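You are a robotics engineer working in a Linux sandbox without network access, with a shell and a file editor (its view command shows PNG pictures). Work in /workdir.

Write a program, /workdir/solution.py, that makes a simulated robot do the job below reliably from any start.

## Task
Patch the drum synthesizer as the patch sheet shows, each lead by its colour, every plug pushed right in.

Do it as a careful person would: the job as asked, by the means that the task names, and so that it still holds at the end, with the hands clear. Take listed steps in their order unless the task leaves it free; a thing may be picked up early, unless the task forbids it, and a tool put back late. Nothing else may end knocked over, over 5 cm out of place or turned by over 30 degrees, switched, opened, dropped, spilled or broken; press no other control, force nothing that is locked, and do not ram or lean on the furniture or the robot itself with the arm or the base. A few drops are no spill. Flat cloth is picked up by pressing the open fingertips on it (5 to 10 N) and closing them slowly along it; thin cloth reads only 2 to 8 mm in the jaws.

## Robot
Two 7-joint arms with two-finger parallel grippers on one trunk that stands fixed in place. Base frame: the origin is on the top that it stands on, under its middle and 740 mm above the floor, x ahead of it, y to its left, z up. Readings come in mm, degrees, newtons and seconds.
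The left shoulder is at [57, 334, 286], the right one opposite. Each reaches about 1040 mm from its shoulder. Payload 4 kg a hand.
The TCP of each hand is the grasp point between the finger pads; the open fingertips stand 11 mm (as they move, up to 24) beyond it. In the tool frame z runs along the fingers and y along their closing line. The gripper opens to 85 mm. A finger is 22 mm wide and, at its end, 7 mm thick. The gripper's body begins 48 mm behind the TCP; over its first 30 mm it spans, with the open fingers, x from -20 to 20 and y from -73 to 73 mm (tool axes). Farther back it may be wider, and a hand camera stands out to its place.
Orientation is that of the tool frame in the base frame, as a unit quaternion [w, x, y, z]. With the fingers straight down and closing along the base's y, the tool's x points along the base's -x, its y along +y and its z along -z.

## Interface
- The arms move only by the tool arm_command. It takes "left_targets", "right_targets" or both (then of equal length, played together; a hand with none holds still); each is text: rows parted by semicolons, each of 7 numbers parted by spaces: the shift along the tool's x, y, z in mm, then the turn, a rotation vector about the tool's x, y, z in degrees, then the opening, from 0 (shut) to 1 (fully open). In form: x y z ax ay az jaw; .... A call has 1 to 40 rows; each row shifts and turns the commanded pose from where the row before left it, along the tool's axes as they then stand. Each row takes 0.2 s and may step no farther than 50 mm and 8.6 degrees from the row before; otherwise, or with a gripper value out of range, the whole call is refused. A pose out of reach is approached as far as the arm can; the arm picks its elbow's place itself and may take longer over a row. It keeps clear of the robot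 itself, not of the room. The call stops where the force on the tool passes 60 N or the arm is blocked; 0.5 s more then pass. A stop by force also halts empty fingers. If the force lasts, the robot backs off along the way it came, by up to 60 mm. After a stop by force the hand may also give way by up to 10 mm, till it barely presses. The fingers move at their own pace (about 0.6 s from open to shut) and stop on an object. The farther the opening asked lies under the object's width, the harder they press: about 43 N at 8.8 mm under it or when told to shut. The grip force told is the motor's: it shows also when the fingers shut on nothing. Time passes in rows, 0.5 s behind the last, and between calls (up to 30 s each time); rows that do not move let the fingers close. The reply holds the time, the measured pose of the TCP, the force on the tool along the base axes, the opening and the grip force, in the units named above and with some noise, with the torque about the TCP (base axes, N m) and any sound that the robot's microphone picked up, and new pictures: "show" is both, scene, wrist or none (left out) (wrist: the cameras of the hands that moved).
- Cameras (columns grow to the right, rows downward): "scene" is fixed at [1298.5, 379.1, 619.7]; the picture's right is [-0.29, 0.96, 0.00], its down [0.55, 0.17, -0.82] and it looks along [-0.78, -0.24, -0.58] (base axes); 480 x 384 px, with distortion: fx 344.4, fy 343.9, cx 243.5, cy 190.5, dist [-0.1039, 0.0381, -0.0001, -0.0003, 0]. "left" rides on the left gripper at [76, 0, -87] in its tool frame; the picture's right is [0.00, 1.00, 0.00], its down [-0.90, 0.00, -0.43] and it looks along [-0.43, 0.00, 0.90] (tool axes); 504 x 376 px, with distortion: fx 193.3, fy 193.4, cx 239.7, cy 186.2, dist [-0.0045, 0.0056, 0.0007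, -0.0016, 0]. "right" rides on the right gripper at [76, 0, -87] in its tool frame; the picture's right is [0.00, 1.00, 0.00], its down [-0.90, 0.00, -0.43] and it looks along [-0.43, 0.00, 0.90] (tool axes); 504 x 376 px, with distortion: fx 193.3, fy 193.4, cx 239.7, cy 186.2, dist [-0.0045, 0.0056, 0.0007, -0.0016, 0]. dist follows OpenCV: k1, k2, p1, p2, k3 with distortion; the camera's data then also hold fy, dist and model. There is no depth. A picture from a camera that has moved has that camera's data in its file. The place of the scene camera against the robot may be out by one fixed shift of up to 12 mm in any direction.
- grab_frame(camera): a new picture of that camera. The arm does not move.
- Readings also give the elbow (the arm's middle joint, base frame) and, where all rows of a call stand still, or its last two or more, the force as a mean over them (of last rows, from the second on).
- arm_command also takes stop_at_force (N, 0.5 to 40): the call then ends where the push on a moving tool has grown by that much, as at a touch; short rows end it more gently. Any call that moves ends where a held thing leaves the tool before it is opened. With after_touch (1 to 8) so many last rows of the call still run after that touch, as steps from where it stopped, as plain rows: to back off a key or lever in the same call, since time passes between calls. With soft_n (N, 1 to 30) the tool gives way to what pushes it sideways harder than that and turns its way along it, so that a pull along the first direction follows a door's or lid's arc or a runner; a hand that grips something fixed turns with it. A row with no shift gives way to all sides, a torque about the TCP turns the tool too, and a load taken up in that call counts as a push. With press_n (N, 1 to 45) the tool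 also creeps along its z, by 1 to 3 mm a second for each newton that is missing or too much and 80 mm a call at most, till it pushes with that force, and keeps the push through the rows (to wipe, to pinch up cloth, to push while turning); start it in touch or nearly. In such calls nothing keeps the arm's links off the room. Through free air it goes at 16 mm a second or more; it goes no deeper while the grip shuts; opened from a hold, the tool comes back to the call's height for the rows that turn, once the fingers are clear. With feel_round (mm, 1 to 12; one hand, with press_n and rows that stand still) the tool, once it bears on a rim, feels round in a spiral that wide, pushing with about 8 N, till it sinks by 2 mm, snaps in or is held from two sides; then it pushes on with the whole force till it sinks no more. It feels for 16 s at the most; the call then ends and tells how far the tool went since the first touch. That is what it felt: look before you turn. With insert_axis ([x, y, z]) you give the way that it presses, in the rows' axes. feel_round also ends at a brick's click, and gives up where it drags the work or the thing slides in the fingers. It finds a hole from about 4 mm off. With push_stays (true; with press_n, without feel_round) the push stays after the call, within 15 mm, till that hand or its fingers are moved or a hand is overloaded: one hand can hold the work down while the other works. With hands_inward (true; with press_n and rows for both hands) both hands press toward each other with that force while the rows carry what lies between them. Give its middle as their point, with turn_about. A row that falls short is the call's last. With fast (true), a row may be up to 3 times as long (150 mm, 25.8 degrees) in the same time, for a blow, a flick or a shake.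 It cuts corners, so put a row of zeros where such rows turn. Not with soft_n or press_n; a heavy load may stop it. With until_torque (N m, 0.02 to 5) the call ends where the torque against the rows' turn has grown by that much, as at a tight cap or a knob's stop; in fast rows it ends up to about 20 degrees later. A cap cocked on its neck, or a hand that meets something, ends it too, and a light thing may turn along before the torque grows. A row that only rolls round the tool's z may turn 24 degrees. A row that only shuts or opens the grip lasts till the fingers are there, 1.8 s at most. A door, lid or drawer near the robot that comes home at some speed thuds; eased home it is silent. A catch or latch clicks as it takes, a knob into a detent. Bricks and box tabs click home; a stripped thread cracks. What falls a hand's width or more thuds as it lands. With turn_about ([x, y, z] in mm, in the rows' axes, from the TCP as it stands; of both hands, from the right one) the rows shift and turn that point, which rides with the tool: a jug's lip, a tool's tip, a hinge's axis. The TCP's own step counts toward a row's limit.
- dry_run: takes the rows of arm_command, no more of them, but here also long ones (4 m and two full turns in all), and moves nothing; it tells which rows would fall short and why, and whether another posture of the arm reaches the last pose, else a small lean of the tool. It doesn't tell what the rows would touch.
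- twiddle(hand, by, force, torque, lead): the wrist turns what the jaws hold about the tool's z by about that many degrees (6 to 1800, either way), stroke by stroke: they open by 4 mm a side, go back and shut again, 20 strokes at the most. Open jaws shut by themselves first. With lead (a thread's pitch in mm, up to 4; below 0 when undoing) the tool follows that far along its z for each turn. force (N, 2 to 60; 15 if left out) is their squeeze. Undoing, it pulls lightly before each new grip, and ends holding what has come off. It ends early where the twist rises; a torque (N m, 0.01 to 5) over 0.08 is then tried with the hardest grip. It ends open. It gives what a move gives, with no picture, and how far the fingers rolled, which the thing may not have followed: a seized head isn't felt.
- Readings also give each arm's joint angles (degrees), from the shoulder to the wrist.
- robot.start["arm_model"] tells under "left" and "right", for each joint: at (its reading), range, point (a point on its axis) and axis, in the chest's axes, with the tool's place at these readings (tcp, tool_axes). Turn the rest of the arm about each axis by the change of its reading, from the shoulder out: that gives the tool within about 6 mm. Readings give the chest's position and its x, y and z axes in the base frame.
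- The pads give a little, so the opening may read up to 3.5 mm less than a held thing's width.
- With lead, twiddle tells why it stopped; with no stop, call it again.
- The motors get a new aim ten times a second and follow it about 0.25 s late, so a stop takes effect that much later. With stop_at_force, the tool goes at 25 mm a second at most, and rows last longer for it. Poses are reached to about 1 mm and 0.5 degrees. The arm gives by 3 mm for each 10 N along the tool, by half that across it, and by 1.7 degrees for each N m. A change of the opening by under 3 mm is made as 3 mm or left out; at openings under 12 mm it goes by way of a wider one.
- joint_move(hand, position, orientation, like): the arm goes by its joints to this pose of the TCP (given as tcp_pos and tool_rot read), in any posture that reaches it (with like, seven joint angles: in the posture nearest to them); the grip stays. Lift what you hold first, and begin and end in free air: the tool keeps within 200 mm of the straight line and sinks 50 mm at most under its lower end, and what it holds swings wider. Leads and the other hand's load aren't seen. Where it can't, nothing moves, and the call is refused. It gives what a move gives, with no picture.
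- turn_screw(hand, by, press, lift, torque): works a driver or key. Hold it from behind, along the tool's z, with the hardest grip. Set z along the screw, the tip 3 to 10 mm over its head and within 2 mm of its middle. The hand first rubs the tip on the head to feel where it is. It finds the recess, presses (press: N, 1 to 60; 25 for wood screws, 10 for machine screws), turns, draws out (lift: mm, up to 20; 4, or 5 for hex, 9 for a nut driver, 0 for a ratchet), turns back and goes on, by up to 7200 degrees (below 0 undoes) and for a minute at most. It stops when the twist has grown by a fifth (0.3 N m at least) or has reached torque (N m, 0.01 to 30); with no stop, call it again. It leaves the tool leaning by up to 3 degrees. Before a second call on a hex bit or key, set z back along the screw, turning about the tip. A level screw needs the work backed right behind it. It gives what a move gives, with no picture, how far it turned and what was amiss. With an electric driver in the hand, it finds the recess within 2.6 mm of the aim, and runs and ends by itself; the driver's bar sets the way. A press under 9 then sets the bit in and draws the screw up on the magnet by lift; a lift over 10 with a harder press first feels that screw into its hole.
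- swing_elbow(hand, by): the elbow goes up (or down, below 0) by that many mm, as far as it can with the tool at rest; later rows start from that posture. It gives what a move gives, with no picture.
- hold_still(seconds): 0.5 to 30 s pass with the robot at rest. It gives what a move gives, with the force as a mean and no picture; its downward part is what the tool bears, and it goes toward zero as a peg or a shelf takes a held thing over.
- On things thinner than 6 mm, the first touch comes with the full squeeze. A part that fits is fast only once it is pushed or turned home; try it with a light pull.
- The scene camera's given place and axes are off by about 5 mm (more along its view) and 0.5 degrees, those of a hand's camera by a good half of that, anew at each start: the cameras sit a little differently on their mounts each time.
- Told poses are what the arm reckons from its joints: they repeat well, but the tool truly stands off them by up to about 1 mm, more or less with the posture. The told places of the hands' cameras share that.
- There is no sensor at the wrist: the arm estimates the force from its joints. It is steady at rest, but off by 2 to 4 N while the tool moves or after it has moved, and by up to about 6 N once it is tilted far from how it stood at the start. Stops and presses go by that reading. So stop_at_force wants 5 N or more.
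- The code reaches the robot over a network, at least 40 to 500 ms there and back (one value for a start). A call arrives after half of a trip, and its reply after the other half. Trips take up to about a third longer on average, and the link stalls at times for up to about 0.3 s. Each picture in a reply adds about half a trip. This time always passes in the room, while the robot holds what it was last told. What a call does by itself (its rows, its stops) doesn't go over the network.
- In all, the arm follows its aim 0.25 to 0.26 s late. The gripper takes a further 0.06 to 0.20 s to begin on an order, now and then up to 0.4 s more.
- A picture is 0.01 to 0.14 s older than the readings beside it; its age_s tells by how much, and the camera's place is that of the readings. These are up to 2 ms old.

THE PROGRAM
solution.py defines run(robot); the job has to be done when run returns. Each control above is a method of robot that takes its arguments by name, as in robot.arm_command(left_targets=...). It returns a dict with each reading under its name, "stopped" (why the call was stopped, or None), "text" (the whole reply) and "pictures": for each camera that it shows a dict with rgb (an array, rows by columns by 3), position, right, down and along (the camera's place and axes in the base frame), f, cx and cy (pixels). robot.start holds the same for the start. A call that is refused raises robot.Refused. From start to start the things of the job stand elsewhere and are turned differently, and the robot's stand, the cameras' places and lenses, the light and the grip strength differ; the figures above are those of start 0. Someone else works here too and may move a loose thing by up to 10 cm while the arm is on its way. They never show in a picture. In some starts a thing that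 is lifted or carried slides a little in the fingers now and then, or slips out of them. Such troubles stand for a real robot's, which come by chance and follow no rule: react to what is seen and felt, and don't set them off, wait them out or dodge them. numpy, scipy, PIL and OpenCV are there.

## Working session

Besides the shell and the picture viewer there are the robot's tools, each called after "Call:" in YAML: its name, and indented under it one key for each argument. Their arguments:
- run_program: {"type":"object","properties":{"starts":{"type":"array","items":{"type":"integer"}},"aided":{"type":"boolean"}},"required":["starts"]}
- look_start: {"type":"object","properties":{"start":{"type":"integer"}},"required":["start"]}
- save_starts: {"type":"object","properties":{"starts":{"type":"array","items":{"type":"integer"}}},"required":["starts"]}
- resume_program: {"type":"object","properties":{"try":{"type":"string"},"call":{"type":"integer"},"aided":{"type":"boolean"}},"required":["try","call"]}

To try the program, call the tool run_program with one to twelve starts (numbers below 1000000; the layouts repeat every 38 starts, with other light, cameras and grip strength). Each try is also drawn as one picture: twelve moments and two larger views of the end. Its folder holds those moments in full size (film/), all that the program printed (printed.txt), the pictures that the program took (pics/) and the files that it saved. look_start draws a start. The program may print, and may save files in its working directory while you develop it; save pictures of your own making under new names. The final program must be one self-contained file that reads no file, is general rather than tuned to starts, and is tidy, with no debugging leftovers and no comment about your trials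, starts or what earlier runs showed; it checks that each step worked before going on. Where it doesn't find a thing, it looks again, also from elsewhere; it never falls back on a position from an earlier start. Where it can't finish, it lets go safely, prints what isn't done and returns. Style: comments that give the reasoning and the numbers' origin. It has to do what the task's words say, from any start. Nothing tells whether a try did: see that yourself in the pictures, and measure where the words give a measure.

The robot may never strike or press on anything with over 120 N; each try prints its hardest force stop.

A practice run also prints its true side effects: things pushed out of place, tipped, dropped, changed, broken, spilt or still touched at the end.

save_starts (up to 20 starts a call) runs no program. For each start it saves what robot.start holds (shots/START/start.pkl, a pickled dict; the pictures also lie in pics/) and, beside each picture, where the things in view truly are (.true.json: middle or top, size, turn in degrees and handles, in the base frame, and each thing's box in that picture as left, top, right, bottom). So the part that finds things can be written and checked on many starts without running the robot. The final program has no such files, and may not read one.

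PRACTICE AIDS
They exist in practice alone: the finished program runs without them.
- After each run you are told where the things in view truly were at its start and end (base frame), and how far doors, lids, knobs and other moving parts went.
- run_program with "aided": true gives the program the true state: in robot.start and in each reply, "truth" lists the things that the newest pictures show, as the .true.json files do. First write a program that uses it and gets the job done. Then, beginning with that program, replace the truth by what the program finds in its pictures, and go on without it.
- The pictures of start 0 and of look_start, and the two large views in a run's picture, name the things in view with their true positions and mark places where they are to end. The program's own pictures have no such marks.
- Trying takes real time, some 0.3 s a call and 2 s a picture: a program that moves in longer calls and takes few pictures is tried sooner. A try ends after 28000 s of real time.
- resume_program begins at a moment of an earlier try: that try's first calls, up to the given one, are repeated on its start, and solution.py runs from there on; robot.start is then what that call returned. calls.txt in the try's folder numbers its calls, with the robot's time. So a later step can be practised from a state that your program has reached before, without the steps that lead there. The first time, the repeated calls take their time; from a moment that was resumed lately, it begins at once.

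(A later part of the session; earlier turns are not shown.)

```bash
cd /workdir && cat src/50_room.py && sed -n 1,330p src/60_job.py
```

```text
# ---------------------------------------------------------------------------
# What the hand has to keep clear of, and the poses that follow from it
# ---------------------------------------------------------------------------

CASE = ((-40.0, -73.0, 0.0), (208.0, 168.0, PANEL_Z))           # u, v, height
BOARD = ((-373.0, -109.0, -20.0), (225.0, 202.0, BOARD_Z))
KNOBS = ((-12.0, KNOB_V - 12, 0.0), (180.0, KNOB_V + 12, PANEL_Z + 17))
CORD = 390.0                        # its length between the plugs
GRIP_OPENING = 26.0                 # leaves 6 mm on each side of the barrel
BITE = 6.3                          # how far the fingers reach below a lying plug's axis


class Room:
    """The synthesizer, the sheet, and the plugs as they were last seen."""

    def __init__(self, panel):
        self.panel = panel
        self.board = panel          # the board stays, should the synthesizer shift on it
        self.sheet = None
        self.seated = {}            # jack: the colour of the plug that stands in it
        self.lying = {}             # colour: plugs

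    def standing(self, jack):
        return Plug(self.panel.jack(jack) + UP * BARREL / 2, -UP)

    def anchors(self, colour):
        """Where a lead's cord leaves its seated plugs."""
        return [self.standing(jack).tail for jack in self.seated if self.seated[jack] == colour]

    def block(self, box):
        return np.array([self.panel.place(*corner) for corner in itertools.product(*zip(*box))])

    def ground(self, points):
        over = [box_distance(frame.local(points) * (1, 1, 0), *box) <= 0
                for frame, box in ((self.panel, CASE), (self.board, BOARD))]
        return np.select(over, [PANEL_Z, BOARD_Z], 0.0)

    def gap(self, points, besides=None):
        """The least distance from the points to anything but one plug, less a margin
        for how well its place is known. The fingers may all but touch the ground."""
        if (points[:, 2] < self.ground(points) - 0.5).any():
            return -1.0
        local = self.panel.local(points)
        gaps = [box_distance(local, *KNOBS) - 6, np.linalg.norm(points[:, :2], axis=1) - 90]    # the trunk
        if besides is None or self.ground(besides.middle) < PANEL_Z:
            gaps.append(box_distance(local, *CASE) - 4)
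        if self.sheet:
            gaps.append(self.sheet.distance(points) - 25)
        low = points[points[:, 2] < PANEL_Z + 60]
        plugs = [*map(self.standing, self.seated), *itertools.chain(*self.lying.values())]
        if len(low):
            gaps += [plug.distance(low) - 1 for plug in plugs
                     if besides is None or np.linalg.norm(plug.middle - besides.middle) > 12]
        return min(gap.min() for gap in gaps)

    def clearance(self, poses, opening, besides=None):
        return min(self.gap(pose.to_base(hand_points(round(opening))), besides) for pose in poses)

    def cord_clearance(self, pose):
        """From the cords, which leave the seated plugs straight up for some 40 mm."""
        points = pose.to_base(hand_points(GRIP_OPENING))
        tails = [self.standing(jack).tail for jack in self.seated]
        return min([segment_distance(points, tail, tail + UP * 40).min() for tail in tails] + [15.0])

    def among_loops(self, pose):
        """Whether a finished lead's cord is long enough to pass round a part of the hand."""
        points = pose.to_base(np.vstack(hand_parts(GRIP_OPENING)))
        loops = [ends for ends in map(self.anchors, set(self.seated.values())) if len(ends) == 2]
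        return any(np.linalg.norm(points[:, None] - ends, axis=2).sum(1).min() < CORD for ends in loops)


class Grasp(namedtuple('Grasp', 'lean skew flipped')):
    """A way to take a plug by its barrel.

    The hand leans back over the cord, so that it need not lie flat when the
    plug is upright; flipped, it leans over the pin. A skew swings the hand away
    from a wall, and the closing pads then turn the plug into line with them.
    """

    def pose(self, plug):
        sign = -1 if self.flipped else 1
        ahead = sign * plug.axis @ turn(UP * self.skew).T
        up = level_frame(Plug(plug.middle, ahead))[2]
        # The finger's upper corner stays 6 mm short of the barrel's front.
        back = min(2 * HALF_FINGER * np.cos(np.radians(self.lean)) - BARREL / 2 + 6, HALF_FINGER)
        return Pose.placing((-HALF_FINGER, 0, fingertip(2 * RADIUS)), plug.middle - back * ahead - BITE * up,
                            yaw_of(ahead), self.lean + np.degrees(np.arcsin(ahead[2])))

    def held(self):
        """The plug in the tool frame, once the fingers have shut."""
        plug = Plug(np.zeros(3), heading(0))
        pose = self._replace(skew=0).pose(plug)
        return plug.in_tool(pose.p, pose.R)


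def upright(held, tip, yaw):
    """The pose that holds a plug pin down, with its tip at a place."""
    return Pose.placing(held.tip, tip, yaw, np.degrees(np.arctan2(held.axis[2], held.axis[0])) - 90)


def winding(path, anchor):
    """How far a held lead's cord, which starts out behind the hand, ends up wound round it."""
    angles = [yaw_of(anchor - pose.p) - pose.yaw - 180 for pose in trace(path)]
    return abs(np.unwrap([wrap(angles[0]), *angles], period=360)[-1])


# ---------------------------------------------------------------------------
# The job
# ---------------------------------------------------------------------------

CLEAR_Z = 325.0                     # here the fingertips pass over a loop that stands upright
CARRY_Z = 190.0                     # lower, so that the lead's other plug is dragged less
HOVER = 80.0                        # a pin this far over the panel shows above most cords
LOOK_OPENING = 50.0
COMB_OPENING = 20.0                 # the fingers pass the barrel, a 5 mm cord does not pass between
PRESS_OPENING = 10.5                # they pass the relief and bear on the barrel's shoulder
ENTRY_PUSH, HOME_PUSH = 18.0, 45.0  # N; the first does not slide the plug in the fingers
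PROUD = 2.0                         # a cord under the barrel leaves it 4 mm proud


class Job:
    """The arm nearer to the synthesizer does the work. The other one holds its
    camera beside the panel, to see from the side how a plug sits in the fingers."""

    def __init__(self, robot):
        self.robot = robot
        readings = dict(robot.start)
        self.hand, self.watcher = (Arm(robot, name, readings) for name in ('left', 'right'))
        self.room = self.post = None
        self.patch = {}             # colour: its two jacks
        self.whereabouts = {}       # colour: where to look first for its loose plugs
        self.failures = Counter()   # by colour
        self.home = set()           # the jacks whose plugs were felt to be right in
        self.holding = None         # the colour and the grasp of the plug in the fingers

    @property
    def panel(self):
        return self.room.panel

    @property
    def front(self):
        return self.panel.yaw - 90

    def open_jacks(self, colour):
        return [jack for jack in self.patch[colour] if jack not in self.room.seated]

    # ----- getting about -----

    def move(self, *poses, step=48.0):
        """Follows a path: by feel where a pull on a cord would drag the synthesizer."""
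        hand = self.hand
        path = trace([hand.pose, *map(hand.unwound, poses)], step, 8.0)
        tethered = self.holding and self.room.anchors(self.holding[0])
        risky = [bool(tethered) or self.room.among_loops(pose) for pose in [hand.pose, *path]]
        for by_feel, legs in itertools.groupby(zip(path, risky, risky[1:]), lambda leg: leg[1] or leg[2]):
            stretch = [leg[0] for leg in legs]
            if not by_feel:
                hand.go(*stretch)
            elif not hand.feel(*stretch):
                raise Snag('something holds the hand back')

    def route(self, goal, height, via=()):
        """A clear way up, across and down that the arm can follow, or None."""
        hand = self.hand
        stops = [hand.pose, *map(hand.unwound, [*via, goal])]
        for z in height + np.arange(4) * 60:
            path = [stop.at_height(max(z, stop.p[2])) for stop in stops] + stops[-1:]
            if self.room.clearance(trace(path, 30, 10), hand.opening) > 0:
                return path if hand.reaches(*path) else None
        return None

    def come_down(self, path):
        """Follows a route with the elbow raised for its last leg, to pass over the sheet."""
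        self.move(*path[:-1])
        self.hand.lift_elbow()
        self.move(path[-1])

    def empty_route(self, goal):
        """An empty hand goes over the loops rather than through them."""
        middle = trace([self.hand.pose, self.hand.unwound(goal)])
        crossing = any(self.room.among_loops(pose.at_height(max(pose.p[2], CARRY_Z))) for pose in middle[2:-2])
        return crossing and self.route(goal, CLEAR_Z) or self.route(goal, CARRY_Z - 40)

    def withdraw(self):
        """Rises out of the cords. One that has caught is given slack and shaken off."""
        hand = self.hand
        for swing, tilt in ((40, -20), (-80, 35), (90, -35), (-120, 20), (70, 0), (0, 0)):
            low = hand.pose.moved(UP * 30)
            # Over a far jack the wrist has to lean toward the robot to get up so high.
            out = heading(hand.outward(low.p))
            leaning = np.clip(low.pitch + 25 * np.sign(out @ heading(low.yaw)), -40, 60)
            tops = [Pose(low.at_height(max(CLEAR_Z, low.p[2])).p - out * back, low.yaw, pitch)
                    for back in (0, 30, 60, 100, 150) for pitch in (low.pitch, leaning)]
            top = next((top for top in tops if self.room.clearance([top], hand.opening) > 0
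                        and hand.reaches(low, top)), low)
            try:
                return self.move(low, top)
            except Snag:
                here = hand.pose
                slack = here.moved(0.3 * (self.panel.middle - here.p)).at_height(max(here.p[2] - 50, PANEL_Z + 75))
                note('  hooked', here.p, hand.force)
                hand.feel(slack, slack._replace(yaw=here.yaw + swing, pitch=np.clip(here.pitch + tilt, -35, 35)))
        raise Snag('the hand is caught in a cord')

    def look_from(self, place, yaw, pitch):
        """A picture with the camera at this place."""
        self.hand.opening = FULL_OPENING
        path = self.empty_route(Pose.placing(CAMERA, place, yaw, pitch))
        if path is None:
            raise Trouble('no clear way within reach')
        self.move(*path)
        return self.hand.picture()

    # ----- the survey -----

    def scene(self):
        view = View('scene', self.robot.grab_frame(camera='scene')['pictures']['scene'])
        view.hide(self.hand.parts() + self.watcher.parts())
        return view

    def find_panel(self, view):
        """Finds the synthesizer roughly, and brings both arms to it."""
        _, panel = search_panel(view, (500, 0), 600, range(0, 360, 4), 4)
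        if panel is None:
            raise Trouble('the synthesizer is not in view')
        self.room = Room(panel)
        self.hand, self.watcher = sorted((self.hand, self.watcher),
                                         key=lambda arm: np.linalg.norm(arm.shoulder - panel.middle))
        # The watcher stands as far round toward the panel's front as it reaches.
        home = yaw_of(self.watcher.shoulder - panel.middle)
        sign = np.sign(wrap(self.front - home))
        for swing, distance in ((75, 290), (65, 310), (55, 330), (40, 330)):
            bearing = home + sign * swing
            self.post = Pose.placing(CAMERA, panel.middle * (1, 1, 0) + heading(bearing) * distance + UP * 240,
                                     bearing + sign * 155, 70)
            if self.watcher.unfold(self.rest):
                break
        else:
            raise Trouble('no place beside the synthesizer is within reach')
        if not self.hand.unfold(Pose.placing(CAMERA, panel.place(50, 60, 400), self.front - 90, 15)):
            raise Trouble('the synthesizer is out of reach')

    @property
    def rest(self):
        """Where the watcher waits, out of the way of the hand and the cords."""
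        return self.post.moved(UP * 70 - heading(self.post.yaw) * 120)

    def side_view(self):
        self.watcher.opening = FULL_OPENING
        self.watcher.go(self.post)
        view = self.watcher.picture()
        self.watcher.go(self.rest)
        return view

    def calibrate(self):
        """Fixes the panel's pose and both cameras' mounts from views at several angles."""
        views = [self.look_from(self.panel.place(84, 60, 290), self.front - 90, 15)]
        score, panel = search_panel(views[0], self.panel.middle, 60, self.panel.yaw + np.arange(-8, 8.1), 2)
        if score < 0.4:
            raise Trouble('the synthesizer is not where it seemed to be')
        self.room = Room(panel)
        views += [self.side_view(), self.look_from(panel.place(-50, 60, 230), self.front - 90, -20),
                  self.look_from(panel.place(84, 40, 270), self.front, 20)]
        arms = self.hand, self.watcher
        for reach in (8, 3.5):
            sightings = [(view, jacks) for view in views if len(jacks := spot_jacks(view, panel, reach)) >= 4]
            if len(sightings) < 2:
                raise Trouble('the jacks were seen in too few pictures')
            panel, mounts, miss = adjust(panel, sightings, [arm.name for arm in arms])
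        if miss > 0.6:
            raise Trouble('the pictures of the panel do not agree')
        self.room = Room(panel)
        for arm in arms:
            arm.mount = arm.mount + mounts[arm.name]
            arm.gains = arm.gains * white_balance([view for view in views if view.name == arm.name], panel)
        note('panel', score, panel.origin, panel.yaw, mounts, miss)

    def read_sheet(self):
        looks = [functools.partial(self.look_from, self.panel.place(u, 0, z), self.front, -25)
                 for u, z in ((-220, 380), (-170, 340))]
        for look in (looks[0], self.scene, looks[1], self.scene):
            with contextlib.suppress(Trouble):
                view = look()
                score, sheet = search_sheet(view, self.panel)
                if score > 0.5:
                    self.room.sheet, self.patch = sheet, read_patch(view, sheet)
                    return
        raise Trouble('the patch sheet could not be read')

    def survey(self):
        view = View('scene', self.robot.start['pictures']['scene'])
        for attempt in range(3):
            for arm in (self.hand, self.watcher):
                # Even after the 50 mm that a move by the joints may sink, this is above the sheet.
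                arm.call(arm.rows_along([arm.pose.at_height(max(arm.p[2], 380 + 40 * attempt))]))
            try:
                self.find_panel(self.scene() if attempt else view)
                self.calibrate()
                return self.read_sheet()
            except Trouble as trouble:
                note('survey', trouble)
                if attempt == 2:
                    raise

    def follow_panel(self, views):
        """Sets the panel and the views right by the empty jacks, for it may have been shifted."""
        empty = [jack for jack in JACKS if jack not in self.room.seated]

        def guesses():
            yield self.panel, 4
            yield self.panel, 12
            for view in views:
                yield search_panel(view, self.panel.middle, 130, self.panel.yaw + np.arange(-40, 41, 2), 3)[1], 8

        for guess, reach in guesses():
            sightings = [(view, jacks) for view in views if guess and (jacks := spot_jacks(view, guess, reach, empty))]
            if len({jack for _, jacks in sightings for jack in jacks}) >= 3:
                panel, _, miss = adjust(guess, sightings)
                note('  follow', reach, [len(j) for _, j in sightings], self.room.board.local(panel.middle)[:2] - DRAWING_MIDDLE, panel.yaw - self.room.board.yaw, miss)
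                if miss < 0.6:
                    self.room.panel = panel
                    return True
        note('  follow failed')
        return False

    # ----- finding plugs -----

    def plugs_in(self, view, colour):
        """The loose plugs of a colour; on the panel only if there is none beside it."""
        room = self.room
        view.hide([room.sheet.corners] + [room.block(((u - 9, v - 9, PANEL_Z), (u + 9, v + 9, PANEL_Z + 38)))
                                          for u, v in (JACK_PITCH * jack for jack in room.seated)])
        beside = copy.copy(view)
        beside.seen = view.seen.copy()
        beside.hide([room.block(CASE)])
        return search_plugs(beside, colour, room.ground) or search_plugs(view, colour, room.ground)

    def overlook(self, u, v):
        """A picture from above a place. A far place needs a hand that leans back more."""
        for pitch in (20, 35, 50):
            try:
                return self.look_from(self.panel.place(u, v - pitch - 25, 280), self.front, pitch)
            except Snag:
                raise
            except Trouble:
                continue
        return None

    def look_across(self, plug):
        """A picture of a plug's side, which shows how it slopes; best from away from the case."""
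        side = level_frame(plug)[1]
        places = [plug.middle + sign * side * 150 + UP * height for height in (220, 270) for sign in (1, -1)]
        places.sort(key=lambda place: place[2] - np.linalg.norm((place - self.panel.middle)[:2]) / 10)
        for place in places:
            sight = plug.middle - place
            # The camera looks 25 degrees behind the fingers, which hide the picture's lower part.
            pitch = np.degrees(np.arctan2(sight @ self.panel.front, -sight[2])) + 15
            try:
                return [self.look_from(place, self.front, pitch)]
            except Snag:
                raise
            except Trouble:
                continue
        return []

    def take_stock(self):
        """Notes where the leads lie, from a picture on each side of the synthesizer."""
        for place in ((330, 0), (-200, 110)):
            view = self.overlook(*place)
            if view:
                view.hide([self.room.block(CASE)])
                for colour in self.patch:
                    known = self.room.lying.get(colour, [])
                    self.room.lying[colour] = known if len(known) == 2 else (self.plugs_in(view, colour) + known)[:2]
        self.whereabouts = {colour: np.mean([plug.middle for plug in plugs], 0)
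                            for colour, plugs in self.room.lying.items() if plugs}
        note('stock', {c: [self.panel.local(p.middle)[:2].round().tolist() for p in P] for c, P in self.room.lying.items()})

    def find(self, colour):
        """Looks for the loose plugs of a lead, first where they last were."""
        room = self.room
        middle = self.panel.local(self.whereabouts.get(colour, self.panel.middle))[:2]
        places = [(-170, 110), (330, 20), (84, 70), (-170, -30), (330, -130), (300, 150), (84, 190), (-330, 110)]
        places.sort(key=lambda place: np.linalg.norm(place - middle))
        # A seated lead has drawn its other plug nearer.
        places.insert(0, np.clip(middle, (-150 if room.anchors(colour) else -230, -130), (340, 150)))
        for place in places:
            view = self.overlook(*place)
            guesses = self.plugs_in(view, colour)[:len(self.open_jacks(colour))] if view else []
            if guesses:
                views = [view, *self.look_across(guesses[0])]
                fits = [locate_plug(views, colour, guess, room.ground, 2) for guess in guesses]
                note('  seen', colour, [(self.panel.local(p.middle).round(), round(wrap(yaw_of(p.axis) - self.front)), round(np.degrees(np.arcsin(-p.axis[2]))), e.sum(1)) for p, e in fits])
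                room.lying[colour] = [plug for plug, evidence in fits if convincing(evidence[0])]
                if room.lying[colour]:
                    self.whereabouts[colour] = room.lying[colour][-1].middle
                    return room.lying[colour]
        room.lying[colour] = []
        raise Trouble(f'no loose {colour} plug is in sight')

    # ----- taking and laying down -----

    def fits(self, grasp, plug):
        """Whether the hand can come straight down onto a plug, and turn it into line."""
        pose = grasp.pose(plug)
        above = pose.moved(UP * 60)
        return (self.room.clearance(trace([above, pose], 15), GRIP_OPENING, plug) > 0
                and self.room.clearance([above], LOOK_OPENING, plug) > 0
                and self.room.sheet.distance(self.hand.forearm(pose)).min() > 65)

    def yaws_for(self, held, jack):
        """The turns of the hand in which it can enter a plug, best first."""
        place = self.panel.jack(jack)
        # Across the watcher's line of sight, and leaning toward the robot.
        bearing, outward = yaw_of(self.post.p - place), self.hand.outward(place)
        best = max((bearing - 75, bearing + 75), key=lambda yaw: abs(wrap(yaw - outward)))
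        poses = [upright(held, place - UP * (PIN - 8), best + swing) for swing in range(-45, 61, 15)]
        poses = [pose for pose in poses if self.room.clearance([pose], GRIP_OPENING) > 0]
        poses.sort(key=lambda pose: abs(pose.yaw - best) - 3 * self.room.cord_clearance(pose))
        return [pose.yaw for pose in poses]

    def direct_grasps(self, plug, jack):
        """The grasps from which a plug can go into its jack, best first."""
        grasps = [Grasp(lean, skew, False) for lean in (63, 58, 53, 48, 44) for skew in (0, 10, -10, 20, -20, 28, -28)]
        grasps.sort(key=lambda grasp: abs(grasp.skew) - 1.5 * grasp.lean)
        return (grasp for grasp in grasps if self.fits(grasp, plug) and self.yaws_for(grasp.held(), jack))

    def staging_grasps(self, plug):
        grasps = [Grasp(lean, skew, flipped) for lean in (0, 20, 40) for flipped in (False, True)
                  for skew in (0, 15, -15, 28, -28)]
        grasps.sort(key=lambda grasp: abs(grasp.skew) + abs(grasp.lean - 20) / 4)
        return (grasp for grasp in grasps if self.fits(grasp, plug))

    def first_in_reach(self, grasps, plug):
```

```bash
cd /workdir && sed -n 330,620p src/60_job.py; cat b.sh dev/rec.py dev/off.py dev/n.sh dev/pics.py dev/calls.py; ls runs
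```

```text
    def first_in_reach(self, grasps, plug):
        """The first grasp that the arm reaches with a few degrees to spare, and the way there."""
        for grasp in itertools.islice(grasps, 12):
            pose = grasp.pose(plug)
            path = self.empty_route(pose.moved(UP * 60))
            if path and self.hand.reaches(*path, pose._replace(yaw=pose.yaw - 6), pose._replace(yaw=pose.yaw + 6)):
                return grasp, path
        return None

    def take(self, colour, plug, grasp, path):
        """Goes over a plug, looks again in case it was moved, and takes it up."""
        hand, room = self.hand, self.room
        self.come_down(path)
        others = [other for other in room.lying[colour] if other is not plug]
        seen, evidence = fit_plug([hand.picture()], colour, plug, level_frame(plug), (3, 3, 0.1, 5, 0.1))
        note('take', colour, self.panel.local(seen.middle), seen.axis * 100, seen.middle - plug.middle, evidence.sum(1), grasp)
        if not convincing(evidence[0]):
            raise Trouble('the plug is no longer where it was')
        room.lying[colour] = others + [seen]
        pose = grasp.pose(seen)
        if room.clearance([pose], GRIP_OPENING, seen) < -2:
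            raise Trouble('there is no room for the hand')
        hand.opening = GRIP_OPENING
        self.move(pose.moved(UP * 45), pose.moved(UP * 24), step=20)
        self.lower(pose)
        hand.set_fingers(0)
        note('  grip', hand.width, hand.reading('finger_force'), hand.p - pose.p, hand.force)
        if not self.gripping():
            self.hand.set_fingers(GRIP_OPENING)
            raise Trouble('the fingers did not close on the barrel')
        self.holding = colour, grasp
        room.lying[colour] = []
        self.move(hand.pose.moved(UP * 70), step=25)
        self.check_grip()

    def lower(self, pose):
        """Comes down by feel; ending a cord's thickness short will do."""
        self.hand.feel(pose, step=5)
        if np.linalg.norm(self.hand.p - pose.p) > 5:
            raise Trouble('the hand did not get down')

    def gripping(self):
        return abs(self.hand.width - 2 * RADIUS) < 2.5

    def check_grip(self):
        if not self.gripping():
            self.whereabouts[self.holding[0]] = self.hand.p
            self.let_go()
            raise Trouble('the plug has left the fingers')

    def let_go(self, opening=GRIP_OPENING):
        self.hand.set_fingers(opening)
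        self.holding = None

    def lay_down(self):
        """Lays the held plug down near by, where it can be taken the right way."""
        (colour, grasp), room, here = self.holding, self.room, self.hand.pose
        anchors = room.anchors(colour)
        spots = []
        for u, v in itertools.product((-150, -175, -200, -230, 310, 340), (150, 120, 90, 60, 30, 0)):
            place = self.panel.place(u, v)
            # A seated lead draws its plug back and turns it, unless it points away already.
            axis = unit((place - anchors[0]) * (1, 1, 0)) if anchors else self.panel.front
            spot = Plug(np.r_[place[:2], room.ground(place) + RADIUS], axis)
            if all(np.linalg.norm(spot.tail - anchor) < CORD - 70 for anchor in anchors):
                spots.append(spot)
        spots.sort(key=lambda spot: np.linalg.norm((spot.middle - here.p)[:2]))
        level = grasp._replace(skew=0)
        for spare, spot in itertools.product((30, 0), spots):
            recoiled = spot._replace(middle=spot.middle - spare * spot.axis)
            if (room.gap(np.linspace(spot.tip, spot.tail, 8)) > 20 and self.fits(level, spot)
                    and self.fits(Grasp(48, 0, False), recoiled)):
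                pose = level.pose(spot)
                path = self.route(pose.moved(UP * 25), 90)
                if path:
                    note('  lay', self.panel.local(spot.middle), wrap(yaw_of(spot.axis) - self.front))
                    self.come_down(path)
                    self.hand.feel(pose, step=5)
                    self.let_go()
                    self.whereabouts[colour] = spot.middle
                    return self.move(self.hand.pose.moved(UP * 60), step=20)
        raise Trouble('there is no free place to lay the plug')

    # ----- plugging in -----

    def carry(self, jack, held, yaws):
        """Brings the held plug upright over its jack; gives the turn of the hand."""
        hand, place = self.hand, self.panel.jack(jack)
        anchors = self.room.anchors(self.holding[0])
        for yaw in yaws:
            goal = hand.unwound(upright(held, place + UP * HOVER, yaw))
            # Passing the lead's seated plug on the wrong side would wind the cord round the hand.
            ways = [[]]
            for anchor, sign in itertools.product(anchors, (1, -1)):
                aside = anchor + unit(np.cross(UP, goal.p - hand.p)) * sign * 70
                ways.append([Pose(aside, *np.mean([hand.pose[1:], goal[1:]], 0))])
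            ways.sort(key=lambda via: sum(winding([hand.pose, *via, goal], anchor) > 200 for anchor in anchors))
            for height in (CARRY_Z, CARRY_Z + 60, CARRY_Z + 120):
                path = self.route(goal, height, ways[0])
                if not (path and hand.reaches(*path, upright(held, place - UP * 40, yaw))):
                    break
                note('  carry', jack, yaw, height, len(ways[0]), [winding([hand.pose, *path], a) for a in anchors])
                try:
                    self.move(*path, step=30)
                    return yaw
                except Snag:
                    self.check_grip()
                    hand.feel(hand.pose.moved(unit((path[0].p - hand.p) * (1, 1, 0) + UP) * 30))
        raise Trouble('there is no way to the jack')

    def measure(self, colour, held):
        """The held plug in the tool frame, from both cameras, each set right by the jacks."""
        hand = self.hand
        self.check_grip()
        views = [hand.picture(), self.side_view()]
        self.follow_panel(views)
        guess = held.in_base(hand.p, hand.R)
        # Flat pads let the plug slide and turn between them, but not across them.
        closing = hand.R[:, 1]
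        frame = np.array([guess.axis, closing, np.cross(guess.axis, closing)])
        plug, evidence = fit_plug(views, colour, guess, frame, (3, 0.7, 3, 0.7, 8))
        note('  held', colour, frame @ (plug.middle - guess.middle), np.degrees(frame[1:] @ plug.axis), (evidence * 100).round(), plug.middle, plug.axis * 100)
        return plug.in_tool(hand.p, hand.R)

    def enter(self, jack, held, yaw):
        """Feels the pin into the jack; gives how deep it went, or None if it missed."""
        hand, place = self.hand, self.panel.jack(jack)
        pose = upright(held, place + UP * 4, yaw)
        with contextlib.suppress(Snag):
            self.move(pose.moved(UP * 30), pose, step=15)
        if np.linalg.norm(hand.p - pose.p) > 8:
            return None
        self.check_grip()
        for width in (4, 6):
            hand.feel(pose)
            why = hand.call([STILL] * 2, press_n=ENTRY_PUSH, feel_round=width, insert_axis=(-UP @ hand.R).tolist())
            miss = held.in_base(hand.p, hand.R).tip - place
            note('  entry', jack, pose.pitch, miss, turn_between(pose.R, hand.R), hand.force, hand.heard, why)
            # Sliding off a cord sinks the pin too, but not below the panel.
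            if miss[2] < -7:
                return -miss[2]
        return None

    def insert(self, jack):
        colour, grasp = self.holding
        held = grasp.held()
        yaws = self.yaws_for(held, jack)
        for _ in range(3):
            yaw = self.carry(jack, held, yaws)
            held = self.measure(colour, held)
            depth = self.enter(jack, held, yaw)
            if depth:
                self.let_go(COMB_OPENING)
                self.room.seated[jack] = colour
                return self.push_home(jack, yaw, PIN - depth)
            yaws.sort(key=lambda other: abs(other - yaw) < 20)
        raise Trouble('the pin does not find the jack')

    # ----- pushing home -----

    def astride(self, jack, yaw, height, shift=0.0, pitch=0.0):
        """The pose with a fingertip on each side of a jack, so high over the panel."""
        place = self.panel.jack(jack) + UP * height + heading(yaw) * shift
        return Pose.placing((0, 0, fingertip(self.hand.opening)), place, yaw, pitch)

    def press(self, over, proud):
        """Presses on the barrel's shoulder; gives how far the plug then stands proud."""
        hand = self.hand
        hand.feel(over(BARREL + proud + 5))
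        hand.set_fingers(PRESS_OPENING)
        width = hand.width
        why = hand.call([STILL] * 8, press_n=HOME_PUSH)
        proud = hand.p[2] - over(BARREL).p[2]
        note('  press', proud, width, hand.width, (hand.p - over(0).p)[:2], hand.force, hand.heard, why)
        hand.go(over(BARREL + proud + 4))
        hand.call(hand.rows_along([over(BARREL - 8)], step=2), stop_at_force=TOUCH)
        proud = hand.p[2] - over(BARREL).p[2]
        note('  touch', proud, hand.force)
        hand.go(over(BARREL + proud + 4))
        hand.set_fingers(COMB_OPENING)
        return proud

    def comb(self, over, sign):
        """Sweeps the fingers along the panel past a plug, to push out a cord that lies under it."""
        hand = self.hand
        hand.feel(over(BARREL + 10), over(BARREL + 10, -20 * sign))
        hand.feel(over(-3, -20 * sign), step=5)
        height = max(hand.p[2] - over(0).p[2], 0) + 1.5
        hand.go(over(height, -20 * sign))
        got = hand.feel(over(height, 14 * sign), step=3)
        note('  comb', sign, height, got, hand.force)
        hand.feel(over(height), over(BARREL + 10))

    def push_home(self, jack, yaw, proud):
        """Presses an entered plug right in, combing in four directions if it stays proud."""
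        hand = self.hand
        across = yaw + 90 * np.sign(wrap(hand.outward(self.panel.jack(jack)) - yaw))
        for turned, sign in ((yaw, 0), (yaw, -1), (yaw, 1), (across, 1), (across, -1), (yaw, -1), (yaw, 1)):
            # The press itself gives by 14 mm; a far jack is reached with a slight lean.
            for pitch in (0, -6, 6, -12, 12):
                over = functools.partial(self.astride, jack, turned, pitch=pitch)
                if hand.reaches(over(BARREL + 30), over(0, -20), over(0, 20)):
                    break
            else:
                continue
            if sign:
                self.comb(over, sign)
            proud = self.press(over, proud)
            if proud < -10:
                del self.room.seated[jack]
                raise Trouble('the plug is not in its jack')
            if proud < PROUD:
                self.home.add(jack)
                break
        hand.feel(self.astride(jack, yaw, BARREL + 15))
        self.withdraw()

    # ----- the whole -----

    def plug_one(self, colour):
        """Brings one plug of a lead a step nearer to its jack."""
        # The nearer plug goes first, to the nearer jack, so that the other is dragged least.
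        plugs = sorted(self.find(colour), key=lambda plug: np.linalg.norm(plug.middle - self.panel.middle))
        jack = min(self.open_jacks(colour), key=lambda jack: np.linalg.norm(self.panel.jack(jack) - plugs[0].middle))
        self.hand.opening = LOOK_OPENING
        for plug in plugs:
            plan = self.first_in_reach(self.direct_grasps(plug, jack), plug)
            if plan:
                self.take(colour, plug, *plan)
                return self.insert(jack)
        for plug in plugs:
            plan = self.first_in_reach(self.staging_grasps(plug), plug)
            if plan:
                self.take(colour, plug, *plan)
                return self.lay_down()
        raise Trouble(f'no {colour} plug can be taken')

    def recover(self):
        """Leaves the hand empty and clear of everything."""
        if self.holding:
            try:
                self.check_grip()
                self.lay_down()
            except Trouble as trouble:
                note('  recover', trouble)
                self.let_go()
        with contextlib.suppress(Trouble):
            self.withdraw()

    def next_colour(self):
        def order(colour):
            u = self.panel.local(self.whereabouts.get(colour, self.panel.place(1000, 0)))[0]
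            return self.failures[colour] // 2, len(self.open_jacks(colour)), u > 0, abs(u)

        todo = [colour for colour in self.patch if self.open_jacks(colour) and self.failures[colour] < 4]
        return min(todo, key=order, default=None)

    def prepare(self):
        self.survey()
        self.take_stock()

    def work(self):
        for _ in range(30):
            colour = self.next_colour()
            if colour is None:
                break
            try:
                self.plug_one(colour)
            except Trouble as trouble:
                note('TROUBLE', colour, trouble)
                self.failures[colour] += 1
                self.recover()
        self.recover()


def run(robot):
    job = Job(robot)
    job.prepare()
    job.work()
    print(len(job.room.seated), 'seated', len(job.home), 'home')
#!/bin/bash
# b.sh extra-files...: builds solution.py
cd /workdir; cat src/*.py "$@" > solution.py; python -m py_compile solution.py


import pickle as _pk, time as _tm, traceback as _tb, base64 as _b64, zlib as _zl
_R=[None]
def note(*a):
    def f(x):
        if isinstance(x,(float,np.floating)): return '%.2f'%x
        return str(x).replace('array','').replace('\n',' ').replace('np.float64','')
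    r=_R[0];print('#%d %.0fs'%(r.n,r.t) if r else '',*[f(x) for x in a],flush=True)
class _Rec:
    def __init__(s,robot):
        s._r=robot;s.start=robot.start;s.Refused=robot.Refused;s._f=open('log.pkl','wb');s._put('start',{},robot.start);s.n=0;s.t=0;_R[0]=s
    def _put(s,n,k,r): _pk.dump((n,k,r),s._f);s._f.flush()
    def __getattr__(s,n):
        f=getattr(s._r,n)
        def g(**k):
            s.n+=1
            try: r=f(**k)
            except s.Refused as e: s._put(n,k,{'refused':str(e)});raise
            s.t=r.get('time',s.t);s._put(n,k,r);return r
        return g
def _pan(p): return (p.origin.tolist(),float(p.yaw))
def _dump(j):
    r=j.room
    return dict(panel=_pan(r.panel),board=_pan(r.board),sheet=(r.sheet.origin.tolist(),float(r.sheet.yaw),float(r.sheet.lean)),seated=dict(r.seated),
      lying={c:[(p.middle.tolist(),p.axis.tolist()) for p in P] for c,P in r.lying.items()},post=(j.post.p.tolist(),float(j.post.yaw),float(j.post.pitch)),
      patch=j.patch,where={c:p.tolist() for c,p in j.whereabouts.items()},failures=dict(j.failures),home=sorted(j.home),
      arms=[(a.name,a.mount.tolist(),a.gains.tolist(),float(a.opening)) for a in (j.hand,j.watcher)])
def _load(j,d):
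    r=j.room=Room(Panel(*d['panel']));r.board=Panel(*d['board']);r.sheet=Sheet(*d['sheet']);r.seated=d['seated']
    r.lying={c:[Plug(np.array(a),np.array(b)) for a,b in P] for c,P in d['lying'].items()};j.post=Pose(np.array(d['post'][0]),*d['post'][1:])
    j.patch=d['patch'];j.whereabouts={c:np.array(p) for c,p in d['where'].items()};j.failures.update(d['failures']);j.home=set(d['home'])
    for a,(n,m,g,o) in zip((j.hand,j.watcher),d['arms']): a.mount=np.array(m);a.gains=np.array(g,np.float32);a.opening=o
_STATE=None
_plug_one=Job.plug_one
def _po(j,colour):
    open('states.txt','a').write('%d %s %r\n'%(_R[0].n,colour,_dump(j)));note('=== step',colour)
    return _plug_one(j,colour)
Job.plug_one=_po
_prep=Job.prepare
Job.prepare=lambda j:_load(j,_STATE) if _STATE else _prep(j)
_run=run
def run(robot):
    np.set_printoptions(precision=1,suppress=True,linewidth=250)
    import sys,io
    out=sys.stdout;sys.stdout=open('notes.txt','w')
    t=_tm.time();c=_tm.process_time()
    try: _run(_Rec(robot))
    except Exception: print(_tb.format_exc())
    finally:
        sys.stdout.close();sys.stdout=out;lines=open('notes.txt').read().splitlines()
        print(sum('TROUBLE' in l for l in lines),'troubles;',' / '.join(l for l in lines if not l.startswith('#'))[-400:],'; real %.0f cpu %.0f'%(_tm.time()-t,_tm.process_time()-c))
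"""offline helpers"""
import sys,glob,pickle,json,numpy as np
sys.path.insert(0,'/workdir/dev')
from lg import load
src=''.join(open(f).read() for f in sorted(glob.glob('/workdir/src/*.py')))
open('/tmp/lib_sol.py','w').write(src)
exec(compile(src,'/tmp/lib_sol.py','exec'))
def note(*a): pass
np.set_printoptions(precision=1,suppress=True,linewidth=200)
class Fake:
    class Refused(Exception): pass
    def __init__(s,start): s.start=start
def shot(n): return pickle.load(open(f'/workdir/shots/{n}/start.pkl','rb'))
def states(run): return [(int(l.split(' ',2)[0]),l.split(' ',2)[1],eval(l.split(' ',2)[2])) for l in open(f'/workdir/runs/{run}/states.txt')]
def views_of(run):
    """start, {call: view}, room; calibrated as the run was"""
    L=load('/workdir/runs/'+run);rd=dict(L[0][2]);arms={n:Arm(Fake(L[0][2]),n,rd) for n in ('left','right')};out={}
    d=states(run)[0][2];cal={n:(np.array(g,np.float32),np.array(m)) for n,m,g,o in d['arms']}
    for i,(n,k,r) in enumerate(L):
        if n=='dry_run' or 'refused' in r: continue
        rd.update(r)
        if n=='grab_frame':
            c=k['camera'];v=View(c,r['pictures'][c],*cal.get(c,()));v.call=i;v.truth=r.get('truth');v.rd=dict(rd)
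            if c in arms: v.hide(arms[c].parts())
            out[i]=v
    room=Room(Panel(*d['panel']));room.sheet=Sheet(*d['sheet'])
    return L[0][2],out,room
def notes(run): return open(f'/workdir/runs/{run}/notes.txt').read().splitlines()
#!/bin/bash
# n.sh run first last [exclude-regex]
awk -v a=$2 -v b=$3 '{n=substr($1,2)+0} n>=a&&n<=b' runs/$1/notes.txt | grep -v -E "${4:-elbow}" | sed -e 's/, dtype=float32//g' -e 's/stopped in row . (left hand): //' -e 's/; the commanded pose is now the measured one//' -e 's/(left hand): //' -e 's/the force on the tool changed by as much/F/' -e 's/it sank and bears again, or is held from two sides/sank/' -e 's/  */ /g' | cut -c1-${5:-200}
import sys;sys.path.insert(0,'/workdir/dev')
from lg import load
import cv2,numpy as np
# pics.py run first last [cols scale] : montage of pictures by call number; or run list a,b,c
run=sys.argv[1];L=load('/workdir/runs/'+run)
if ',' in sys.argv[2]: idx=[int(x) for x in sys.argv[2].split(',') if x];rest=sys.argv[3:]
else: idx=range(int(sys.argv[2]),min(len(L),int(sys.argv[3])+1));rest=sys.argv[4:]
cols,sc=(int(rest[0]),float(rest[1])) if rest else (4,0.95);ims=[]
for i in idx:
    n,k,r=L[i]
    for name,p in r.get('pictures',{}).items():
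        c=np.zeros((384,504,3),np.uint8);im=p['rgb'][:,:,::-1];c[:im.shape[0],:im.shape[1]]=im
        c=cv2.resize(c,None,fx=sc,fy=sc,interpolation=cv2.INTER_CUBIC);cv2.putText(c,f'{i} {name}',(5,18),0,0.55,(0,255,255),2);ims.append(c)
while len(ims)%cols: ims.append(ims[0]*0)
cv2.imwrite('/workdir/v/a.png',np.vstack([np.hstack(ims[i:i+cols]) for i in range(0,len(ims),cols)]))
import sys;sys.path.insert(0,'/workdir/dev')
from lg import load
import numpy as np
np.set_printoptions(precision=0,suppress=True)
L=load('/workdir/runs/'+sys.argv[1])
for i in range(int(sys.argv[2]),min(len(L),int(sys.argv[3])+1)):
    n,k,r=L[i]
    if n=='dry_run':
        if 'short' in r['text']: print(i,'dry',r['text'][28:130])
        continue
    if n=='grab_frame': print(i,'pic',k['camera']);continue
    if 'refused' in r: print(i,n,r);continue
    h='right' if 'right_targets' in k or k.get('hand')=='right' else 'left'
    print(i,n[:5],h,k.get(h+'_targets','').count(';')+1,r['time'],np.array(r[h+'_tcp_pos']),'F',np.array(r[h+'_force']),r[h+'_gripper_width'],np.array(r[h+'_joint angles']) if len(sys.argv)>4 else '',(r['stopped'] or '')[:90],[l[:100] for l in r['text'].splitlines() if l.startswith('heard') or 'reach' in l or 'went' in l] or '')
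003_start0
004_start0
005_start0
006_start0
007_start0
007_start10
007_start19
007_start4
008_start10
008_start19
008_start4
009_start0
010_start0
011_start0
012_start0
013_start0
014_start0
015_start0
016_start0
017_start0
017_start19
018_start0
018_start10
018_start19
018_start25
018_start31
018_start4
```

```bash
cd /workdir && dev/n.sh 018_start0 0 2000 'elbow|follow|held|stop|touch' 170 | head -150
```

```text
#16 32s panel 0.61 [496.5 123.5 61. ] 46.95 {'left': ([-0.1, 0.1, -1.6, -0.2, 0.1, 0.4]), 'right': ([-1.7, -1.9, 0.8, -0.1, -0.1, -0.1])} 0.11
#25 50s stock {'red': [[270.0, -133.0], [288.0, -191.0]], 'white': [[415.0, 10.0], [390.0, 64.0]], 'yellow': [[-275.0, 146.0], [-238.0, 99.0]], 'blue': [[-87.0, 99.0], [-
#25 50s === step blue
#31 58s seen blue [(([-87., 99., 18.]), -1, 0, ([2.5, 2.5])), (([-125., 145., 18.]), 2, 2, ([2.5, 2.4]))]
#36 63s take blue [-86.7 99.9 18. ] [ 74.1 -67.2 -0.2] [ 1.2 -0.2 -0. ] [2.4] Grasp(lean=63, skew=20, flipped=False)
#39 67s grip 14.00 42.2 [ 1. -0.4 -0.3] [-0.5 1. 1.8]
#42 68s carry (1, 2) -131.17 190.00 0 []
#55 94s press -1.50 10.40 11.90 [ 2. -0.9] [-10.9 8.8 45. ] None
#62 102s === step blue
#68 109s seen blue [(([-114., 150., 28.]), -43, 20, ([2.5, 2.1]))]
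#73 113s take blue [-115.5 150.3 27.6] [ 4.4 -94.1 -33.6] [-0.8 -0.7 -0.2] [2.3] Grasp(lean=63, skew=0, flipped=False)
#76 118s grip 13.70 43.1 [-0.1 0.3 0.2] [-0.7 -0.5 0. ]
#79 121s carry (2, 0) -137.56 190.00 0 [(109.48354171996263)]
#93 157s press -1.50 10.40 11.50 [2. 0.6] [-9.1 2.7 40.1] heard: snap None
#100 171s === step green
#106 179s seen green [(([-200., 144., 18.]), 1, 0, ([2. , 1.8])), (([-163., 98., 18.]), -1, -2, ([2. , 1.9]))]
#113 188s take green [-163.3 99.4 18.4] [ 75.3 -65.8 2.7] [ 0.6 -1. 0. ] [1.9] Grasp(lean=58, skew=0, flipped=False)
#116 194s grip 14.00 43.1 [-0.3 0.6 -0.2] [-2.1 0.1 0.7]
#119 197s carry (2, 1) -126.07 190.00 0 []
#133 231s press -1.10 10.40 8.60 [ 0.8 -0.2] [-9. 4.8 39.4] heard: snap None
#140 245s === step green
#149 257s seen green [(([-112., 84., 31.]), -58, 23, ([1.9, 1.8]))]
#156 269s take green [-112.7 85.2 30.3] [-18.5 -89.9 -39.7] [ 0.3 -0.7 -0.3] [1.9] Grasp(lean=63, skew=0, flipped=False)
#159 274s grip 14.00 43.4 [-0.2 -0.2 0.7] [-1.4 -0.3 -0.1]
#162 278s carry (3, 1) -166.34 190.00 0 [(136.33838592291846)]
#176 322s press -21.00 10.40 14.00 [-0.2 -0.7] [-1. -0.2 2.3] None
#180 326s TROUBLE green the plug is not in its jack
#182 336s === step green
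#215 402s TROUBLE green no loose green plug is in sight
#217 405s === step yellow
#223 412s seen yellow [(([-238., 98., 18.]), 2, 0, ([2.8, 2.8])), (([-276., 144., 18.]), 1, 0, ([2.6, 2.9]))]
#229 420s take yellow [-238.1 98.5 18. ] [ 75.1 -66. 0.3] [ 0.5 -0.3 -0. ] [2.9] Grasp(lean=63, skew=0, flipped=False)
#232 424s grip 14.00 43.1 [-0.2 -0. 0.7] [-1.1 0. -0.4]
#235 426s carry (1, 1) -128.89 190.00 0 []
#249 457s press -1.60 10.40 11.50 [2.1 0.2] [-8. 7.3 43.5] heard: snap None
#256 471s === step yellow
#265 481s seen yellow [(([-135., 69., 25.]), -67, 14, ([2.6, 2.6]))]
#272 494s take yellow [-135.8 69.5 25. ] [-34.9 -90.5 -24.3] [-0. -0.8 -0.2] [2.7] Grasp(lean=63, skew=0, flipped=False)
#275 499s TROUBLE yellow the hand did not get down
#278 509s === step yellow
#287 520s seen yellow [(([-134., 68., 26.]), -69, 16, ([2.6, 2.8]))]
#293 530s take yellow [-134.7 68.3 25.6] [-35.1 -89.5 -27.5] [-0.4 -0.5 -0.2] [2.8] Grasp(lean=63, skew=0, flipped=False)
#296 535s grip 14.00 43.1 [ 0.9 -0.6 1.7] [-2.3 1.2 4.6]
#299 538s carry (3, 0) -146.95 190.00 0 [(139.26673361099458)]
#313 578s press -1.90 10.40 11.50 [3. 1.1] [-10.2 3.4 39.6] heard: snap None
#317 589s === step purple
#323 597s seen purple [(([-351., 143., 18.]), -1, -2, ([2.2, 1.8])), (([-313., 97., 18.]), -1, -2, ([2. , 1.9]))]
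#329 604s take purple [-312.9 97.7 18.5] [ 74.4 -66.8 3.6] [ 0.3 -0.3 0. ] [1.9] Grasp(lean=53, skew=0, flipped=False)
#332 608s grip 14.00 42.8 [-0.2 0.1 0. ] [-1.5 0.3 0.8]
#335 610s carry (2, 2) -145.77 190.00 0 []
#349 642s press -1.50 10.40 11.50 [ 1.2 -0.9] [-13. 4.9 41.3] heard: snap None
#356 657s === step purple
#362 665s seen purple [(([-130., 70., 30.]), -83, 21, ([1.8, 1.4]))]
#369 676s take purple [-130. 70.7 29.9] [-56.8 -73.7 -36.5] [-0.1 -0.4 -0.2] [1.8] Grasp(lean=63, skew=0, flipped=False)
#372 682s grip 14.00 43.0 [ 0.1 -0.4 0.5] [-1.5 0.1 -0.2]
#375 685s carry (3, 3) -165.01 190.00 0 [(170.6360968594266)]
#389 723s press 8.70 10.40 11.20 [ 0.6 -0.5] [-17.4 5.4 43.7] None
#394 726s hooked [713.2 151.5 98.3] [ 2.4 0. -0.7]
#400 731s hooked [713.1 151.3 98.3] [ 3.3 0. -0.4]
#406 735s hooked [713.5 151.3 98.6] [-1.3 -0.7 -0.4]
#412 739s hooked [713.3 151.4 98.7] [-0.6 0. 0. ]
#418 744s hooked [713.3 151.2 98.9] [-0.1 -0.2 -0.5]
#424 748s hooked [712.8 151.3 99. ] [-0.4 0.5 -1.6]
#426 750s === step red
#435 770s seen red [(([ 288., -191., 7.]), 21, 0, ([2.1, 2.3])), (([ 270., -135., 7.]), 22, -1, ([1.7, 1.8]))]
#440 776s take red [ 269.1 -134. 7.4] [ 94. -34.1 2.5] [-0.1 -0.8 -0. ] [1.8] Grasp(lean=63, skew=0, flipped=False)
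#443 780s grip 14.00 42.6 [0. 0.5 0.7] [-0.7 -0.4 0.4]
#446 781s carry (1, 0) -142.16 190.00 0 []
#460 816s press -1.10 10.40 10.40 [ 0.6 -0.3] [-15.4 4.8 44.5] None
#467 831s === step red
#473 838s seen red [(([ 285., -125., 7.]), 112, 1, ([2.3, 2.1]))]
#480 859s take red [ 284.9 -125.4 7.2] [31.4 94.9 -1.6] [ 0. 0. -0.] [2.4] Grasp(lean=48, skew=0, flipped=False)
#483 864s TROUBLE red the hand did not get down
#486 874s === step red
#493 883s seen red [(([ 285., -125., 8.]), 112, -4, ([2.2, 2.1]))]
#500 898s take red [ 284.6 -125.6 7.8] [30.7 95. 6.2] [-0.4 -0.2 -0. ] [2.3] Grasp(lean=44, skew=0, flipped=False)
#503 903s TROUBLE red the hand did not get down
#506 913s === step white
#514 926s seen white [(([415., 8., 7.]), 16, 0, ([3. , 3.2])), (([389., 62., 7.]), 16, 0, ([2.9, 3.1]))]
#522 941s take white [389.1 64.1 7. ] [ 88.5 -46.6 -0.1] [ 0.9 -1.3 -0. ] [2.9] Grasp(lean=63, skew=0, flipped=False)
#526 947s grip 14.00 42.5 [-0.1 -0.4 0. ] [-1. -0.8 1.8]
#530 950s carry (2, 3) -137.65 190.00 0 []
#545 989s press -1.10 10.40 11.50 [2.1 0.2] [-8.3 2.6 41. ] heard: snap None
#552 1003s === step white
#564 1020s seen white [(([374., 80., 7.]), 82, 2, ([3.1]))]
#571 1040s take white [374.3 79. 7.4] [79.9 60.1 -3. ] [-0.2 0.7 -0. ] [2.8] Grasp(lean=63, skew=0, flipped=False)
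#573 1045s TROUBLE white the hand did not get down
#576 1058s === step white
#585 1066s seen white [(([361., 85., 8.]), 76, 3, ([3.]))]
#592 1086s take white [361.2 85.1 7.6] [85.9 51. -4.5] [-0. 0.5 -0. ] [2.9] Grasp(lean=58, skew=0, flipped=False)
#595 1092s grip 14.00 43.2 [0.2 0.4 0.3] [ 0. -0.1 1.2]
#598 1095s carry (0, 1) -115.56 190.00 1 [(51.895910643839755)]
#612 1139s press -1.10 10.40 11.90 [2.4 0.4] [-9.2 5.6 42.7] heard: snap None
#619 1154s === step green
#657 1236s seen green [(([176., 43., 77.]), 120, -8, ([1.1, 0.4]))]
#661 1245s TROUBLE green no loose green plug is in sight
#663 1248s === step green
#698 1323s TROUBLE green no loose green plug is in sight
#700 1325s === step red
#706 1330s seen red [(([ 286., -125., 7.]), 112, 0, ([2.2, 2.2]))]
#712 1345s take red [ 285.1 -125.4 7.1] [31.3 95. -0.3] [-1. 0.3 -0. ] [2.6] Grasp(lean=48, skew=0, flipped=False)
#715 1349s TROUBLE red the hand did not get down
#718 1359s === step red
#724 1366s seen red [(([ 285., -125., 7.]), 112, 0, ([2.2, 2.2]))]
#730 1382s take red [ 285.6 -125. 7. ] [35.4 93.5 -0.2] [-0. 0.2 -0. ] [2.3] Grasp(lean=44, skew=0, flipped=False)
#733 1387s TROUBLE red the hand did not get down
10 seated 8 home
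```

```bash
cd /workdir && ls runs/018_start0 runs/018_start0/film; cat runs/018_start0/printed.txt | head -50; cat dev/held.py; cat dev/t_held.py
```

```text
runs/018_start0:
calls.txt
film
film.png
log.pkl
notes.txt
pics
printed.txt
solution.py
states.txt

runs/018_start0/film:
00_0s.png
01_53s.png
02_94s.png
03_161s.png
04_236s.png
05_336s.png
06_462s.png
07_657s.png
08_863s.png
09_1077s.png
10_1259s.png
11_1398s.png
12 troubles; 10 seated 8 home ; real 2805 cpu 79
exec(open('/workdir/dev/off.py').read())
def cases(path='/tmp/held.pkl'):
    out=[]
    for c in pickle.load(open(path,'rb')):
        vs=[]
        for d in c['views']:
            v=View.__new__(View);v.__dict__=d;v.rgb=v.rgb.astype(np.float32);v.seen=v.seen.astype(np.float32);vs.append(v)
        c['views']=vs;c['guess']=Plug(*c['guess']);c['plug']=Plug(*c['plug']);c['panel']=Panel(c['panel']['origin'],c['panel']['yaw']);out.append(c)
    return out
def crop(v,centre,half,plugs=(),size=320,gamma=0.7):
    c=v.project(centre).round();x0,y0=c-half
    im=cv2.getRectSubPix((255*np.clip(v.rgb/255,0,1)**gamma).astype(np.uint8),(2*half+1,2*half+1),tuple(map(float,c)))[:,:,::-1]
    im=cv2.resize(im,(size,size),interpolation=cv2.INTER_CUBIC);s=size/(2*half+1)
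    for p,col in zip(plugs,((0,255,255),(255,0,255))):
        side=unit(np.cross(p.axis,p.middle-v.position))
        for a,r in ((44,0),(40,3.1),(28,3.1),(16,3.1),(14,7),(0,7),(-14,7)):
            for sg in (-1,1): cv2.circle(im,tuple(((v.project(p.middle+p.axis*a+side*r*sg)-(x0,y0)+0.5)*s).round().astype(int)),1,col,-1)
    return im
def sheet(ims,cols):
    ims=list(ims)
    while len(ims)%cols: ims.append(ims[0]*0)
    cv2.imwrite('/workdir/v/a.png',np.vstack([np.hstack(ims[i:i+cols]) for i in range(0,len(ims),cols)]))
exec(open('/workdir/dev/off.py').read())
import re
def vecs(l): return [np.array(x.replace(',',' ').split(),float) for x in re.findall(r'\[([^\[\]]*)\]',l)]
cases=[]
for run in sys.argv[1:]:
    st,B,room=views_of(run);calls=sorted(B);grasp=None
    for l in notes(run):
        w=l.split()
        if len(w)<3: continue
        if w[2]=='take': grasp=eval(l[l.index('Grasp('):])
        if w[2]=='held':
            c=int(w[0][1:]);cs=[k for k in calls if k<=c][-2:];views=[B[k] for k in cs]
            hand=Arm(Fake(st),'left',views[0].rd);V=vecs(l);plug=Plug(V[-2],unit(V[-1]))
            guess=grasp.held().in_base(hand.p,hand.R)
            closing=hand.R[:,1];frame=np.array([guess.axis,closing,np.cross(guess.axis,closing)])
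            T=[t for v in views for t in (v.truth or []) if 'plug' in t['name'] and t['centre'][2]>130]
            T=T[0] if T else None
            cases.append(dict(run=run,call=c,colour=w[3],views=views,guess=guess,frame=frame,plug=plug,T=T,p=hand.p,R=hand.R,lean=grasp.lean,panel=room.panel))
            if T: print(run,c,w[3],grasp.lean,'err',frame@(plug.middle+plug.axis*10-T['centre']),'guess err',frame@(guess.middle+guess.axis*10-T['centre']),'tilt fit %.0f guess %.0f'%(np.degrees(np.arccos(-plug.axis[2])),np.degrees(np.arccos(-guess.axis[2]))),T['tilt'])
            else: print(run,c,w[3],'no truth')
print(cases[0]['T'])
for c in cases:
    for v in c['views']: v.rgb=v.rgb.astype(np.float16);v.lens={k:x for k,x in v.lens.items() if k!='rgb'};v.seen=v.seen.astype(np.uint8)
pickle.dump([{k:([x.__dict__ for x in v] if k=='views' else tuple(v) if isinstance(v,Plug) else v.__dict__ if k=='panel' else v) for k,v in c.items()} for c in cases],open('/tmp/held.pkl','wb'))
```

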